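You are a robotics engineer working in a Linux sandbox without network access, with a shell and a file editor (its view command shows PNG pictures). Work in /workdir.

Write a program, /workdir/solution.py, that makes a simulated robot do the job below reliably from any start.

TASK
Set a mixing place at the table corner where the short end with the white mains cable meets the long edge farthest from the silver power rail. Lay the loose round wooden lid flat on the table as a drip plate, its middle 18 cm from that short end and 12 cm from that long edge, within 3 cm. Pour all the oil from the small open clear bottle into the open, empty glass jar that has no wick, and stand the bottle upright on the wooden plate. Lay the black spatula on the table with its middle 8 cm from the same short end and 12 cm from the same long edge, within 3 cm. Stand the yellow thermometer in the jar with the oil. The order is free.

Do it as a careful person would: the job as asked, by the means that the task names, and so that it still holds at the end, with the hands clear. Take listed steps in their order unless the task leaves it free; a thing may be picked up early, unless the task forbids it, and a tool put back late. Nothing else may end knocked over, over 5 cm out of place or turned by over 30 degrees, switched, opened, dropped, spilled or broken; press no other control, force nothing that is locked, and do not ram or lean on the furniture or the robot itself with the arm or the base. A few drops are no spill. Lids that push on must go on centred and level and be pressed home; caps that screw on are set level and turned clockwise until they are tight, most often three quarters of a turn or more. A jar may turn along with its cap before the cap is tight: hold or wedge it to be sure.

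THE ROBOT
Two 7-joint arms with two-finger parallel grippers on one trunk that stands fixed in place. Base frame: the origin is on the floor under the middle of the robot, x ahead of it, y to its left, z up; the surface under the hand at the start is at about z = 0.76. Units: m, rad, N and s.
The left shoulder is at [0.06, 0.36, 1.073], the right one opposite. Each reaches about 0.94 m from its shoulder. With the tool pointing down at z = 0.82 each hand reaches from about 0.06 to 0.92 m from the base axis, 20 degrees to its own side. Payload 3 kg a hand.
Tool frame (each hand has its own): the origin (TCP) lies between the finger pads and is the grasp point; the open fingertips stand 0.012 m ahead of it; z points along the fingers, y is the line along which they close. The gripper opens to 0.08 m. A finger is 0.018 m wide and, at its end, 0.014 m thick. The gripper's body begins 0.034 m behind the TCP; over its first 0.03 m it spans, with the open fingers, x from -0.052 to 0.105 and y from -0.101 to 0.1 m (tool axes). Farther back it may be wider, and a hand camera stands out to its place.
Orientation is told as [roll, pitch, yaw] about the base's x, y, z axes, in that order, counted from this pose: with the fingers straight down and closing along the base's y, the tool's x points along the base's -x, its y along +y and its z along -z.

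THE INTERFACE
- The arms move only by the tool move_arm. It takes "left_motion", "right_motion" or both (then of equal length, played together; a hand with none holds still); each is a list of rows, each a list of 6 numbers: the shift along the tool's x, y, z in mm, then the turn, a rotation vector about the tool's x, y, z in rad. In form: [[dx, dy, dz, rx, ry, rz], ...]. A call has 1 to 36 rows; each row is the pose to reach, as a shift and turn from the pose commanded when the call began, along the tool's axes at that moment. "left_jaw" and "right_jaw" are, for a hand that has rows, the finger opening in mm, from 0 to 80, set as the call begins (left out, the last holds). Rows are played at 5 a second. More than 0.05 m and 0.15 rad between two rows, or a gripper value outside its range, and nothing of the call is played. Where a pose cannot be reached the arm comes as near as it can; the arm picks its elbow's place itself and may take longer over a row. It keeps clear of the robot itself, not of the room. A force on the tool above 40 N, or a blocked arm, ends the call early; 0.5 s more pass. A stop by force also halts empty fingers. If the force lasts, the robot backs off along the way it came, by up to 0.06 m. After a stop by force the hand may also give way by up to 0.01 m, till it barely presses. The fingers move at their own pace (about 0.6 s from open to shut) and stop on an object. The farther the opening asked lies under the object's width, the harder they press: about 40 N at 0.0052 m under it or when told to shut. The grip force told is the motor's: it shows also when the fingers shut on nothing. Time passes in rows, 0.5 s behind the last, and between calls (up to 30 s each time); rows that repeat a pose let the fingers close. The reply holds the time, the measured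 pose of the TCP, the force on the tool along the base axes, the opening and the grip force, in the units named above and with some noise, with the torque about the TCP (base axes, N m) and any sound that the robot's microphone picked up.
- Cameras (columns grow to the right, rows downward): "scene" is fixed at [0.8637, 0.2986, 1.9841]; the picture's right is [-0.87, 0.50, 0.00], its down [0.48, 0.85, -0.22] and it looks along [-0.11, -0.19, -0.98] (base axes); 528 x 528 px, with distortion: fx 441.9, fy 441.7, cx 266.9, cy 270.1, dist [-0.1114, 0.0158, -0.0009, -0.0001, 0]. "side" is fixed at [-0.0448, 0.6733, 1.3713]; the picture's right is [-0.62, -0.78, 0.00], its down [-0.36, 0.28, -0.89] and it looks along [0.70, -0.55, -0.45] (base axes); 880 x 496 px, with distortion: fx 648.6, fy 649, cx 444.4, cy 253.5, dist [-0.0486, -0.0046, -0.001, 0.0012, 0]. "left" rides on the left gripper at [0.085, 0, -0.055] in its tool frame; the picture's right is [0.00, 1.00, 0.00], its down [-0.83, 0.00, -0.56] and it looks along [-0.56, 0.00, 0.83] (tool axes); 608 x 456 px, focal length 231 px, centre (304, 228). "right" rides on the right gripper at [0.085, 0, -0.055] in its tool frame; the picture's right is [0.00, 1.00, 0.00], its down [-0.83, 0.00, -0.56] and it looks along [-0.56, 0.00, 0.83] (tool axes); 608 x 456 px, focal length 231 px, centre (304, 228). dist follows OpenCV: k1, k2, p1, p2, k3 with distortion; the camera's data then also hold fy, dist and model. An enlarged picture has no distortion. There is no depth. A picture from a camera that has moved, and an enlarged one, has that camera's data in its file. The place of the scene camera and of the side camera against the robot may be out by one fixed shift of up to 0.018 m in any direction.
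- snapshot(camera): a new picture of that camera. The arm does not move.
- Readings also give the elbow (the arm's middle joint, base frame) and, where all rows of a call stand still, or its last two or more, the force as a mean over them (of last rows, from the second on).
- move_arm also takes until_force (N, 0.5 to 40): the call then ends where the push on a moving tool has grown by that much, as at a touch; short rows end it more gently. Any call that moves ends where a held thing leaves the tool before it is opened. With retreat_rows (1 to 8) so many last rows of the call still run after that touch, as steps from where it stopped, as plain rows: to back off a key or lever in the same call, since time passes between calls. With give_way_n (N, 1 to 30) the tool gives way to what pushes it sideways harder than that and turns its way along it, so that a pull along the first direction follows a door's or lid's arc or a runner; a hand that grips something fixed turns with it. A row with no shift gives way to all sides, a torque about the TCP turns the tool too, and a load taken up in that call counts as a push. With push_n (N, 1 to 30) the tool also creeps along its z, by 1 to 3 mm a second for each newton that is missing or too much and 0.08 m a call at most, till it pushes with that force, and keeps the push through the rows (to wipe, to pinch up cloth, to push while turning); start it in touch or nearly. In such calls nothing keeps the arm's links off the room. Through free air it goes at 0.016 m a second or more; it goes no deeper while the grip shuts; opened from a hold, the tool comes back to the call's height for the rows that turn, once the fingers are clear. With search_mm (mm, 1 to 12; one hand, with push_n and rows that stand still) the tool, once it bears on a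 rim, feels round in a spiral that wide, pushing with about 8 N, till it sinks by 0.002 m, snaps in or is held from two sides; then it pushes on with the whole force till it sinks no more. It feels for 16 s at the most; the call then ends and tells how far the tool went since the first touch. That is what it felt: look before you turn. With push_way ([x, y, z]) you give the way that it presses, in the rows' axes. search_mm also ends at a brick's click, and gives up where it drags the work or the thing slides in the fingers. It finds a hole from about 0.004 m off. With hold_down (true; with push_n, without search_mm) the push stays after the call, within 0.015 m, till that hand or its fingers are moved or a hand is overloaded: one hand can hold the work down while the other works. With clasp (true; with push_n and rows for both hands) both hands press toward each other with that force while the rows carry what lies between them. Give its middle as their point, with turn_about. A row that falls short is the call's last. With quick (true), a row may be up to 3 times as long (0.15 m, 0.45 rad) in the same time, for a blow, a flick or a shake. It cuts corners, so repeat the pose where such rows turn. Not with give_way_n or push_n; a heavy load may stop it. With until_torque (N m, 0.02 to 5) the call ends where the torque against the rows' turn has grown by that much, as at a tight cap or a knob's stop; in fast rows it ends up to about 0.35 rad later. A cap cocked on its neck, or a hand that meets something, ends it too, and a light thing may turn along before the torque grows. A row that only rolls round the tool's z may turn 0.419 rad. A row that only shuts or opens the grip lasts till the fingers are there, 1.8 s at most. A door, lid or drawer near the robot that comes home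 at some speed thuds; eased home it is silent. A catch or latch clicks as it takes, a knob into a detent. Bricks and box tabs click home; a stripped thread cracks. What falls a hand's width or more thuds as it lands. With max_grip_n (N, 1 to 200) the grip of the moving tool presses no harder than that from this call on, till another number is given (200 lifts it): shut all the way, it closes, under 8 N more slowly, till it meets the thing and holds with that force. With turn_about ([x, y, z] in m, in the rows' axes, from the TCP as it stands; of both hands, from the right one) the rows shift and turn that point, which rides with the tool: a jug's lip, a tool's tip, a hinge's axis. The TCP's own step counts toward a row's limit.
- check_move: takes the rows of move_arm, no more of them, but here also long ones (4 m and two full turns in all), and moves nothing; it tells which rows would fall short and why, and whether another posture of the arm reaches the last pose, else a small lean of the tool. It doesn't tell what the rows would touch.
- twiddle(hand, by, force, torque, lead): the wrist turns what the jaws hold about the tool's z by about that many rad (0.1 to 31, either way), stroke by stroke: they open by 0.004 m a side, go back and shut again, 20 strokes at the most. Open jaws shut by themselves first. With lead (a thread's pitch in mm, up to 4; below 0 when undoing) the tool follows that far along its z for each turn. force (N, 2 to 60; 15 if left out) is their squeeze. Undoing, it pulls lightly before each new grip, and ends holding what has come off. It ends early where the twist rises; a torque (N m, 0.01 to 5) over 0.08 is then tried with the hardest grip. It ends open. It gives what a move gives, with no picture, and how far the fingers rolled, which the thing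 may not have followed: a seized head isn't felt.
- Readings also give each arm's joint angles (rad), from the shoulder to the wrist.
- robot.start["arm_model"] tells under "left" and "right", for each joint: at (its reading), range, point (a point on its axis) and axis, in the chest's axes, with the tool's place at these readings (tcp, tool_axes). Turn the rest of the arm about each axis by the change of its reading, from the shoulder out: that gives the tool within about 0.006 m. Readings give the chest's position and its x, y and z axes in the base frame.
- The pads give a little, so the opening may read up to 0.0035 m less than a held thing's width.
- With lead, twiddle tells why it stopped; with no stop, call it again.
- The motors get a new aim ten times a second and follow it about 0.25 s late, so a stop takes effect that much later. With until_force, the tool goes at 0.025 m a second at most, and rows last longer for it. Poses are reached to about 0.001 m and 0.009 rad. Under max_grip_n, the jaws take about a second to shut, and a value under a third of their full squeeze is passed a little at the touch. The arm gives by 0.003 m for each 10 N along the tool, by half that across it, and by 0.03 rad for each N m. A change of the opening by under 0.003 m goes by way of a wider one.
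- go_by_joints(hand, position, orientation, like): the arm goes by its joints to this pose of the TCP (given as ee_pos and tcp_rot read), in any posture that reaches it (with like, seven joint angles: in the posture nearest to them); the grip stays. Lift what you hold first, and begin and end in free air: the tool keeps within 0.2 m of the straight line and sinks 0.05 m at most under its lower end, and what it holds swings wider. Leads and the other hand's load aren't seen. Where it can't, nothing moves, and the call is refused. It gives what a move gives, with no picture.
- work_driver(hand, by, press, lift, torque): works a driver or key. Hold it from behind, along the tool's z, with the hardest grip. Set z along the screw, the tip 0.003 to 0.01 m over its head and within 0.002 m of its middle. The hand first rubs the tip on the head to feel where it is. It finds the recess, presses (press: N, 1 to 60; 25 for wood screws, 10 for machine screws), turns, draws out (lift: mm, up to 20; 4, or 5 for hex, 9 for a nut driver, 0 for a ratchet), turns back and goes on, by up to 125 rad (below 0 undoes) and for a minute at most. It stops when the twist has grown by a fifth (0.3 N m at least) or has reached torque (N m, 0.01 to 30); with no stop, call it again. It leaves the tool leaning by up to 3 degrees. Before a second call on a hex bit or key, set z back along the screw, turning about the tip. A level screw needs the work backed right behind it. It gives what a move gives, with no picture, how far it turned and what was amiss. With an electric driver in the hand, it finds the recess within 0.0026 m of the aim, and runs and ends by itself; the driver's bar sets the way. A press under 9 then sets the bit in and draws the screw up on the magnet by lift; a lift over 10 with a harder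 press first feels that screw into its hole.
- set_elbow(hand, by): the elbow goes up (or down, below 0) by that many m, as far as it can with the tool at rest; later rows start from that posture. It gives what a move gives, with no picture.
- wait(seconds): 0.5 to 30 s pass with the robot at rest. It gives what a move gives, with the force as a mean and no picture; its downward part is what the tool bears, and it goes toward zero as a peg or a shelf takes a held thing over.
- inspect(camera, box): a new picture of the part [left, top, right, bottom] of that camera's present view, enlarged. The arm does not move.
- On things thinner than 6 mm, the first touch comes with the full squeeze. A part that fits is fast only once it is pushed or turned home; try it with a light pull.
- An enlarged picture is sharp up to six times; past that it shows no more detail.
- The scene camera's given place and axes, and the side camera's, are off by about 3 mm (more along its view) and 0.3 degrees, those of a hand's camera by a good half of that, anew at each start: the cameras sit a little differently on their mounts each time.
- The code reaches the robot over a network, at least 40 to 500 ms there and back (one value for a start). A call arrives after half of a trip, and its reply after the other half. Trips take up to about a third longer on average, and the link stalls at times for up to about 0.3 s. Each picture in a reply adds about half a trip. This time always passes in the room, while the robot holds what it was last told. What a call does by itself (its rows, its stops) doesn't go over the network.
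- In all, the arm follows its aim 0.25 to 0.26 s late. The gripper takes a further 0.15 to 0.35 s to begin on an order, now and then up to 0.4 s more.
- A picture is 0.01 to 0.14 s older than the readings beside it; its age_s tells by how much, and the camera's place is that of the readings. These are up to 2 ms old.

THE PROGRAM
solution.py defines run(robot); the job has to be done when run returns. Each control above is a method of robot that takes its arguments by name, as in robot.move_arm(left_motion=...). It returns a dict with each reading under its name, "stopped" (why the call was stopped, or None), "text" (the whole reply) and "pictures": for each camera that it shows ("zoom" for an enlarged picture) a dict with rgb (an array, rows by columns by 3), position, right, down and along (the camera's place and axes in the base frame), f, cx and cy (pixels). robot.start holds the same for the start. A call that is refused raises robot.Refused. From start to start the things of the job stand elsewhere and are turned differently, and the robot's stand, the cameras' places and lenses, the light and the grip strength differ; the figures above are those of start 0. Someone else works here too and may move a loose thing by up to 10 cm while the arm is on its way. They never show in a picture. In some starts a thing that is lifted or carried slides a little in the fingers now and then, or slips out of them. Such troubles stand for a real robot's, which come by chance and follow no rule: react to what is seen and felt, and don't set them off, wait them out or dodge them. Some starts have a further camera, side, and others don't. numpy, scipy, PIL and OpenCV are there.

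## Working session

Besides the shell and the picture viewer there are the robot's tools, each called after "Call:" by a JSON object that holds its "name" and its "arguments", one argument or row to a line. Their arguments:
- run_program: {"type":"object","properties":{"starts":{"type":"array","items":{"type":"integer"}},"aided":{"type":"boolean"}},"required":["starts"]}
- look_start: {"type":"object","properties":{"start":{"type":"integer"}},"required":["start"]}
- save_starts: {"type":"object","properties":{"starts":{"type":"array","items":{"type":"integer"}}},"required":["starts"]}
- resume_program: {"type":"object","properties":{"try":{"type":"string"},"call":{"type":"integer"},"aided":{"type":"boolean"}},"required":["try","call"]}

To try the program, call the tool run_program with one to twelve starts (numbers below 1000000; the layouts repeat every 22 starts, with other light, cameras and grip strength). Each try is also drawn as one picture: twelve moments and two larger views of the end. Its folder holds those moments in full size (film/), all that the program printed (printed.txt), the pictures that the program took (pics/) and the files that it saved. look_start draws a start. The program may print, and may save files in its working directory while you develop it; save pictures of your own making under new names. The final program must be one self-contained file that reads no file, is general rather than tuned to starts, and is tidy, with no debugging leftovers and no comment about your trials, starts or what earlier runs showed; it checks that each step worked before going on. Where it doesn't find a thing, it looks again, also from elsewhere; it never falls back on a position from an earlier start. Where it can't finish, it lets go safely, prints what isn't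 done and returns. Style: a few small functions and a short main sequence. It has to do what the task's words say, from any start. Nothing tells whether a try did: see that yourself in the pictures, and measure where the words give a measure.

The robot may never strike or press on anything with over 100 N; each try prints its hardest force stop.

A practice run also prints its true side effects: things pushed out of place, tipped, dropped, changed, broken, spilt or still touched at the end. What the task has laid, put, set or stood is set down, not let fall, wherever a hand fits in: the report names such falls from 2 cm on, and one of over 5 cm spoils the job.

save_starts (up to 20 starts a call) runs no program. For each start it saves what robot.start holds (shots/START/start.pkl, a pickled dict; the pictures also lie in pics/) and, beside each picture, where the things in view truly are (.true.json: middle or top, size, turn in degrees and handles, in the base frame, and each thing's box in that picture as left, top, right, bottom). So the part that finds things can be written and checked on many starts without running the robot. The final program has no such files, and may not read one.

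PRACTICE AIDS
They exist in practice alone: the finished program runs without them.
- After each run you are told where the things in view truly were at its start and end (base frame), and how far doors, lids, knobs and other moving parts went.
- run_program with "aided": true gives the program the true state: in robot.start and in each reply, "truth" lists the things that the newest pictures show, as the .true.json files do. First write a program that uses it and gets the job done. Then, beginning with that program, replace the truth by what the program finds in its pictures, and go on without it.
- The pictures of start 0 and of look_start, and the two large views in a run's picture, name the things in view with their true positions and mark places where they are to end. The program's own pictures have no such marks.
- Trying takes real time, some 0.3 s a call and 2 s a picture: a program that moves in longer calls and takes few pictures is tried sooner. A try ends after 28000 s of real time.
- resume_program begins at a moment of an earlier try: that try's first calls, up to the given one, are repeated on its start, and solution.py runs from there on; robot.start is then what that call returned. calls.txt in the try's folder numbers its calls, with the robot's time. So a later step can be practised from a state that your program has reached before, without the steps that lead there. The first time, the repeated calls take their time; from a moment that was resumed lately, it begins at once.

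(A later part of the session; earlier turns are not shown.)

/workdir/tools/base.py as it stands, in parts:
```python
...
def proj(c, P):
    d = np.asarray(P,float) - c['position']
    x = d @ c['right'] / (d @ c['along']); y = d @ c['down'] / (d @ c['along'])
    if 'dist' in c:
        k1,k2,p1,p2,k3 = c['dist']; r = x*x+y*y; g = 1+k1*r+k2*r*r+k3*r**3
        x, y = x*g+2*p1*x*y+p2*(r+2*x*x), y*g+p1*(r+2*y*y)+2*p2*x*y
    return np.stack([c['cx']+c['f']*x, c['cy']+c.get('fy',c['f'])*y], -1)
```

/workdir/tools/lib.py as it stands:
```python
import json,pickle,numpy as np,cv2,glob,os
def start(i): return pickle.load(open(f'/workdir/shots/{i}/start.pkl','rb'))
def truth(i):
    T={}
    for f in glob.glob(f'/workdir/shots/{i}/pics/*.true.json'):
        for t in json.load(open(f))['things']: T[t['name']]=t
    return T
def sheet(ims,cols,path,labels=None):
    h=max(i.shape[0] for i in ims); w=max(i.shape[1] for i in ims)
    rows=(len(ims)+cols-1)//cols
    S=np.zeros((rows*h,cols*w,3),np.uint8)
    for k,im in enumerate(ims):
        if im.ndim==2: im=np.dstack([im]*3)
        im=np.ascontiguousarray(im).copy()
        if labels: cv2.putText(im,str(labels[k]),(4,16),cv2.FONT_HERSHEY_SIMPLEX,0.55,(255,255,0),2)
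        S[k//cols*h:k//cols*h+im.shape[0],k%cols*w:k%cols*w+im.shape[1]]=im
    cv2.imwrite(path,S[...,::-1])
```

View /workdir/view/a.png

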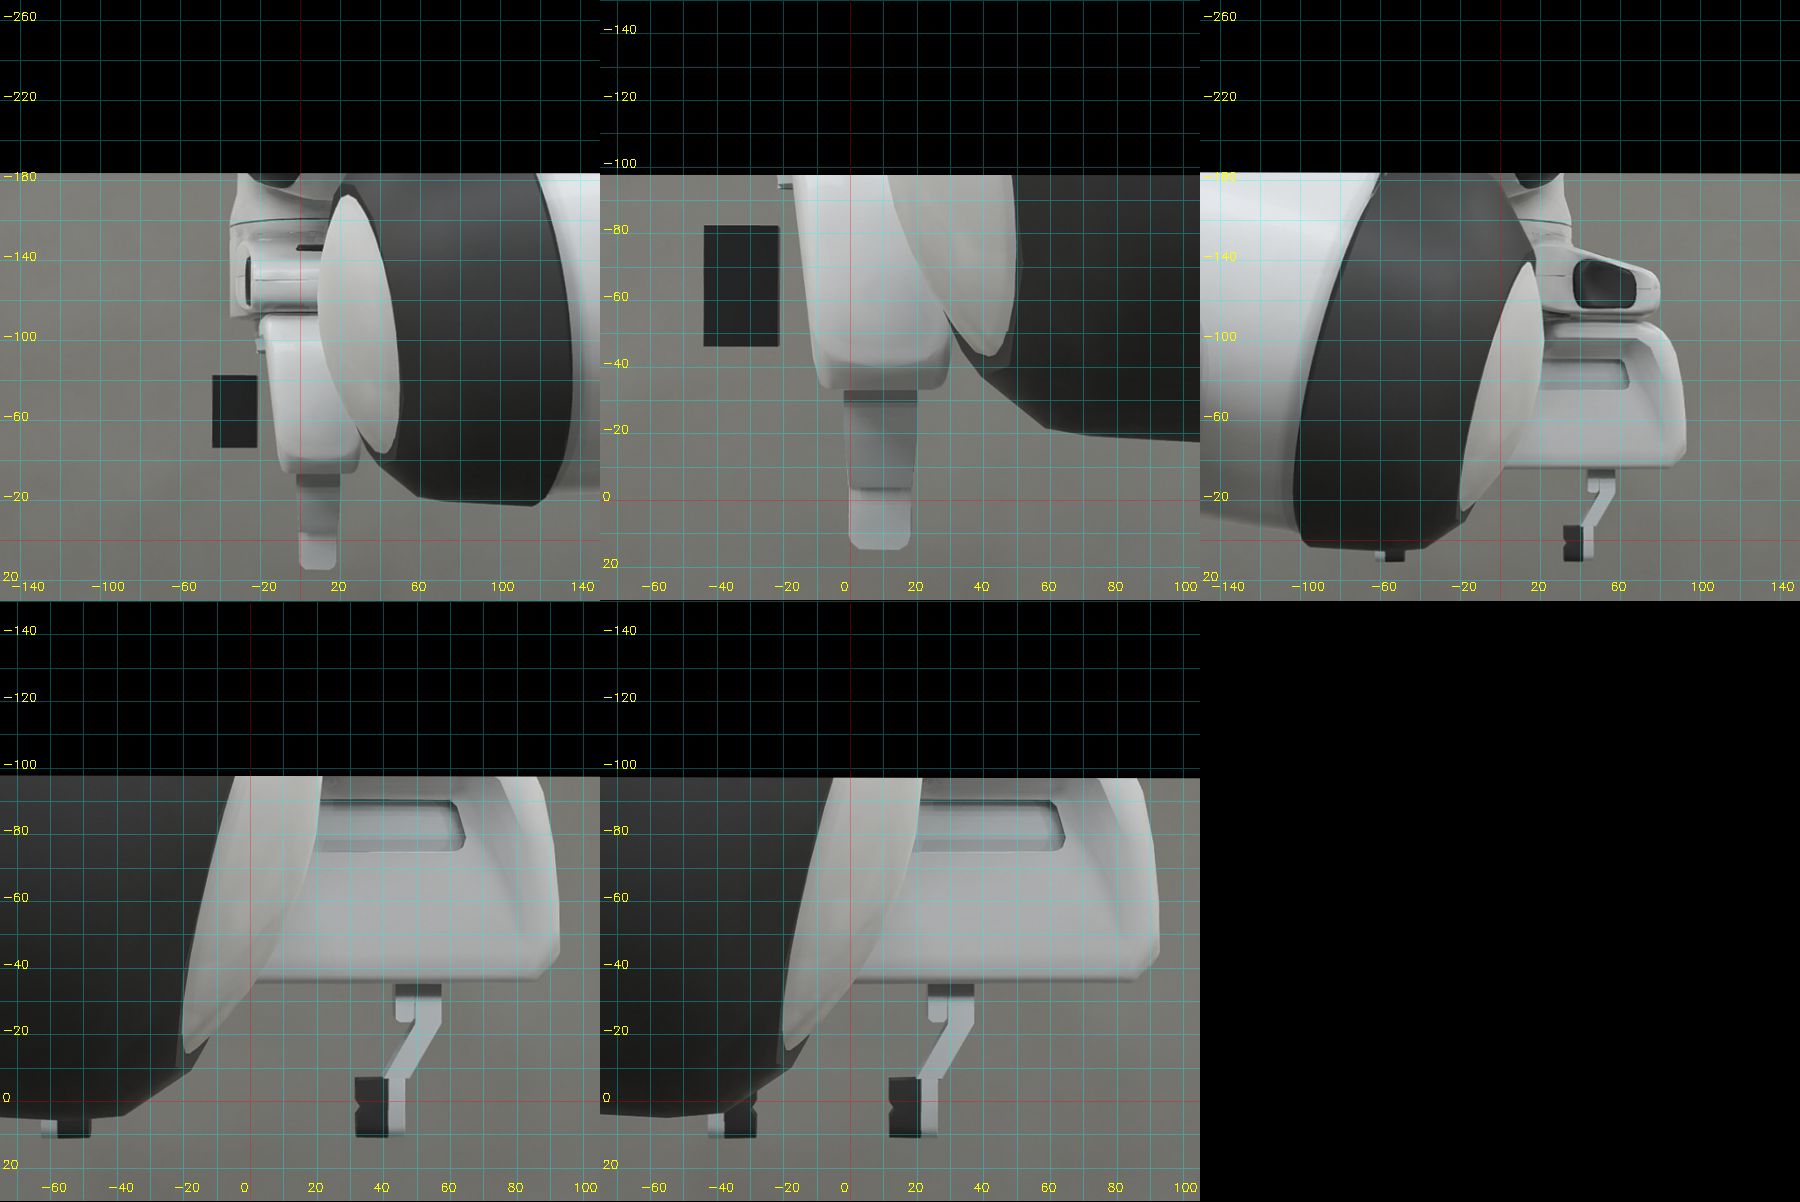

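```bash
cd /workdir; cat >> tools/lib.py <<'E'
def pic(path):
    c=json.load(open(path+'.json')); c={k:(np.array(v) if isinstance(v,list) else v) for k,v in c.items()}
    c['rgb']=cv2.imread(path+'.png')[...,::-1].copy(); return c
E
python3 - <<'E'
import sys; sys.path.insert(0,'tools')
from lib import *; from base import *
def ring(c,xy,r,z,im,col,sh,k=2):
    a=np.linspace(0,6.283,90); P=np.stack([xy[0]+r*np.cos(a),xy[1]+r*np.sin(a),0*a+z],1)
    for u in proj(c,P): cv2.circle(im,tuple(((u+sh)*k).round().astype(int)),1,col,-1)
c=pic('runs/004_start0/pics/001_zoom'); im=cv2.resize(c['rgb'],None,fx=2,fy=2)
sh=np.array([31,-6])
for r,z in [(.0205,.091),(.0205,.083),(.018,.078),(.0245,.047),(.0245,.004)]: ring(c,(.746,.004),r,.76+z,im,(255,0,0),sh)
A=im[80:900,680:1200]
c=pic('runs/004_start0/pics/002_zoom'); im=cv2.resize(c['rgb'],None,fx=2,fy=2)
for r,z in [(.036,.079),(.0335,.079),(.036,.004),(.031,.01)]: ring(c,(.47,.146),r,.76+z,im,(255,0,0),np.array([34,-6]))
B=im[80:900,620:1260]
def flat(c,C,ax,z,L,W,s=0.0003):
    ax=np.array([np.cos(ax),np.sin(ax),0]); ay=np.array([-ax[1],ax[0],0])
    a=np.arange(-L,L,s); b=np.arange(-W,W,s); B_,A_=np.meshgrid(b,a)
    P=np.array([*C,z])+A_[...,None]*ax+B_[...,None]*ay
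    uv=proj(c,P).astype(np.float32); im=cv2.remap(c['rgb'],uv[...,0],uv[...,1],cv2.INTER_LINEAR); o=im.copy()
    for g in np.arange(-0.2,0.2,0.01):
        x=int(round((g-b[0])/s)); y=int(round((g-a[0])/s)); col=(255,0,0) if abs(g)<1e-6 else (0,255,255)
        cv2.line(o,(x,0),(x,999),col,1); cv2.line(o,(0,y),(999,y),col,1)
    return cv2.addWeighted(im,.8,o,.2,0)
C=flat(pic('runs/004_start0/pics/008_zoom'),(.701,.26),np.radians(-45),.78,.12,.05)
D=flat(pic('runs/004_start0/pics/015_zoom'),(.62,.166),np.radians(-45),.765,.12,.05)
E_=flat(pic('runs/004_start0/pics/013_left'),(.701,.26),np.radians(-45),.775,.12,.05)
S=np.hstack([A[:800],B[:800],C[:800],D[:800],E_[:800]]); cv2.imwrite('view/a.png',S[...,::-1])
E
```

```text
(no output)
```

View /workdir/view/a.png

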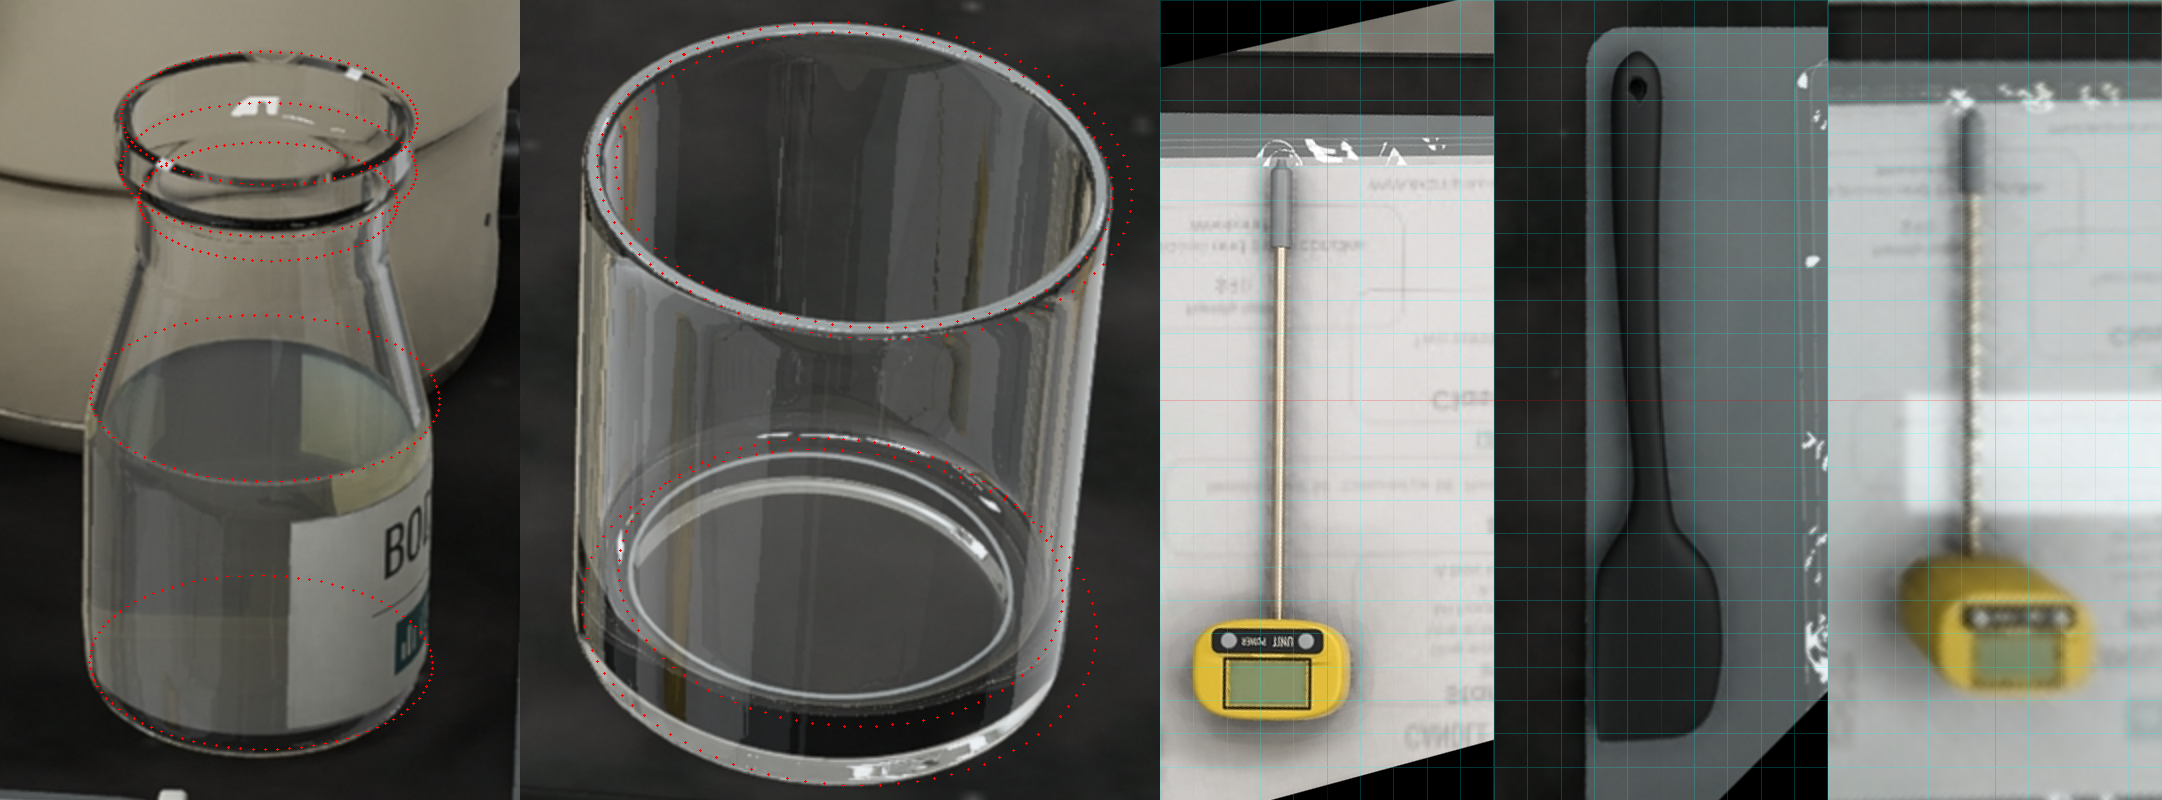

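```bash
cd /workdir; python3 - <<'E'
import sys; sys.path.insert(0,'tools')
from lib import *; from base import *
ims=[]
for i,cam in [(2,'scene'),(21,'scene'),(3,'side'),(13,'scene')]:
    s=start(i); c=s['pictures'][cam]; k=2 if cam=='scene' else 1.5; im=cv2.resize(c['rgb'],None,fx=k,fy=k)
    for h in ['left','right']:
        m=s['arm_model'][h]; P=np.array(m['point'])+s['chest position']; A=np.array(m['axis'])
        W=P[5]; a=A[5]; f=A[4]*np.sign((P[3]-W)@A[4])
        for p,r,col in [(W,.055,(255,0,0)),(W+.075*a,.055,(0,255,0)),(W+.08*a+.1*f,.04,(0,255,0)),(W+.04*a+.2*f,.055,(0,255,0)),(P[3],.06,(0,0,255)),(P[6]+[0,0,.15],.05,(255,0,255))]:
            cv2.circle(im,tuple((proj(c,p)*k).astype(int)),int(k*r*c['f']/((p-c['position'])@c['along'])),col,1)
    ims.append(im[:800,:1056] if i!=2 else im[150:950])
sheet(ims,2,'view/a.png')
E
```

```text
(no output)
```

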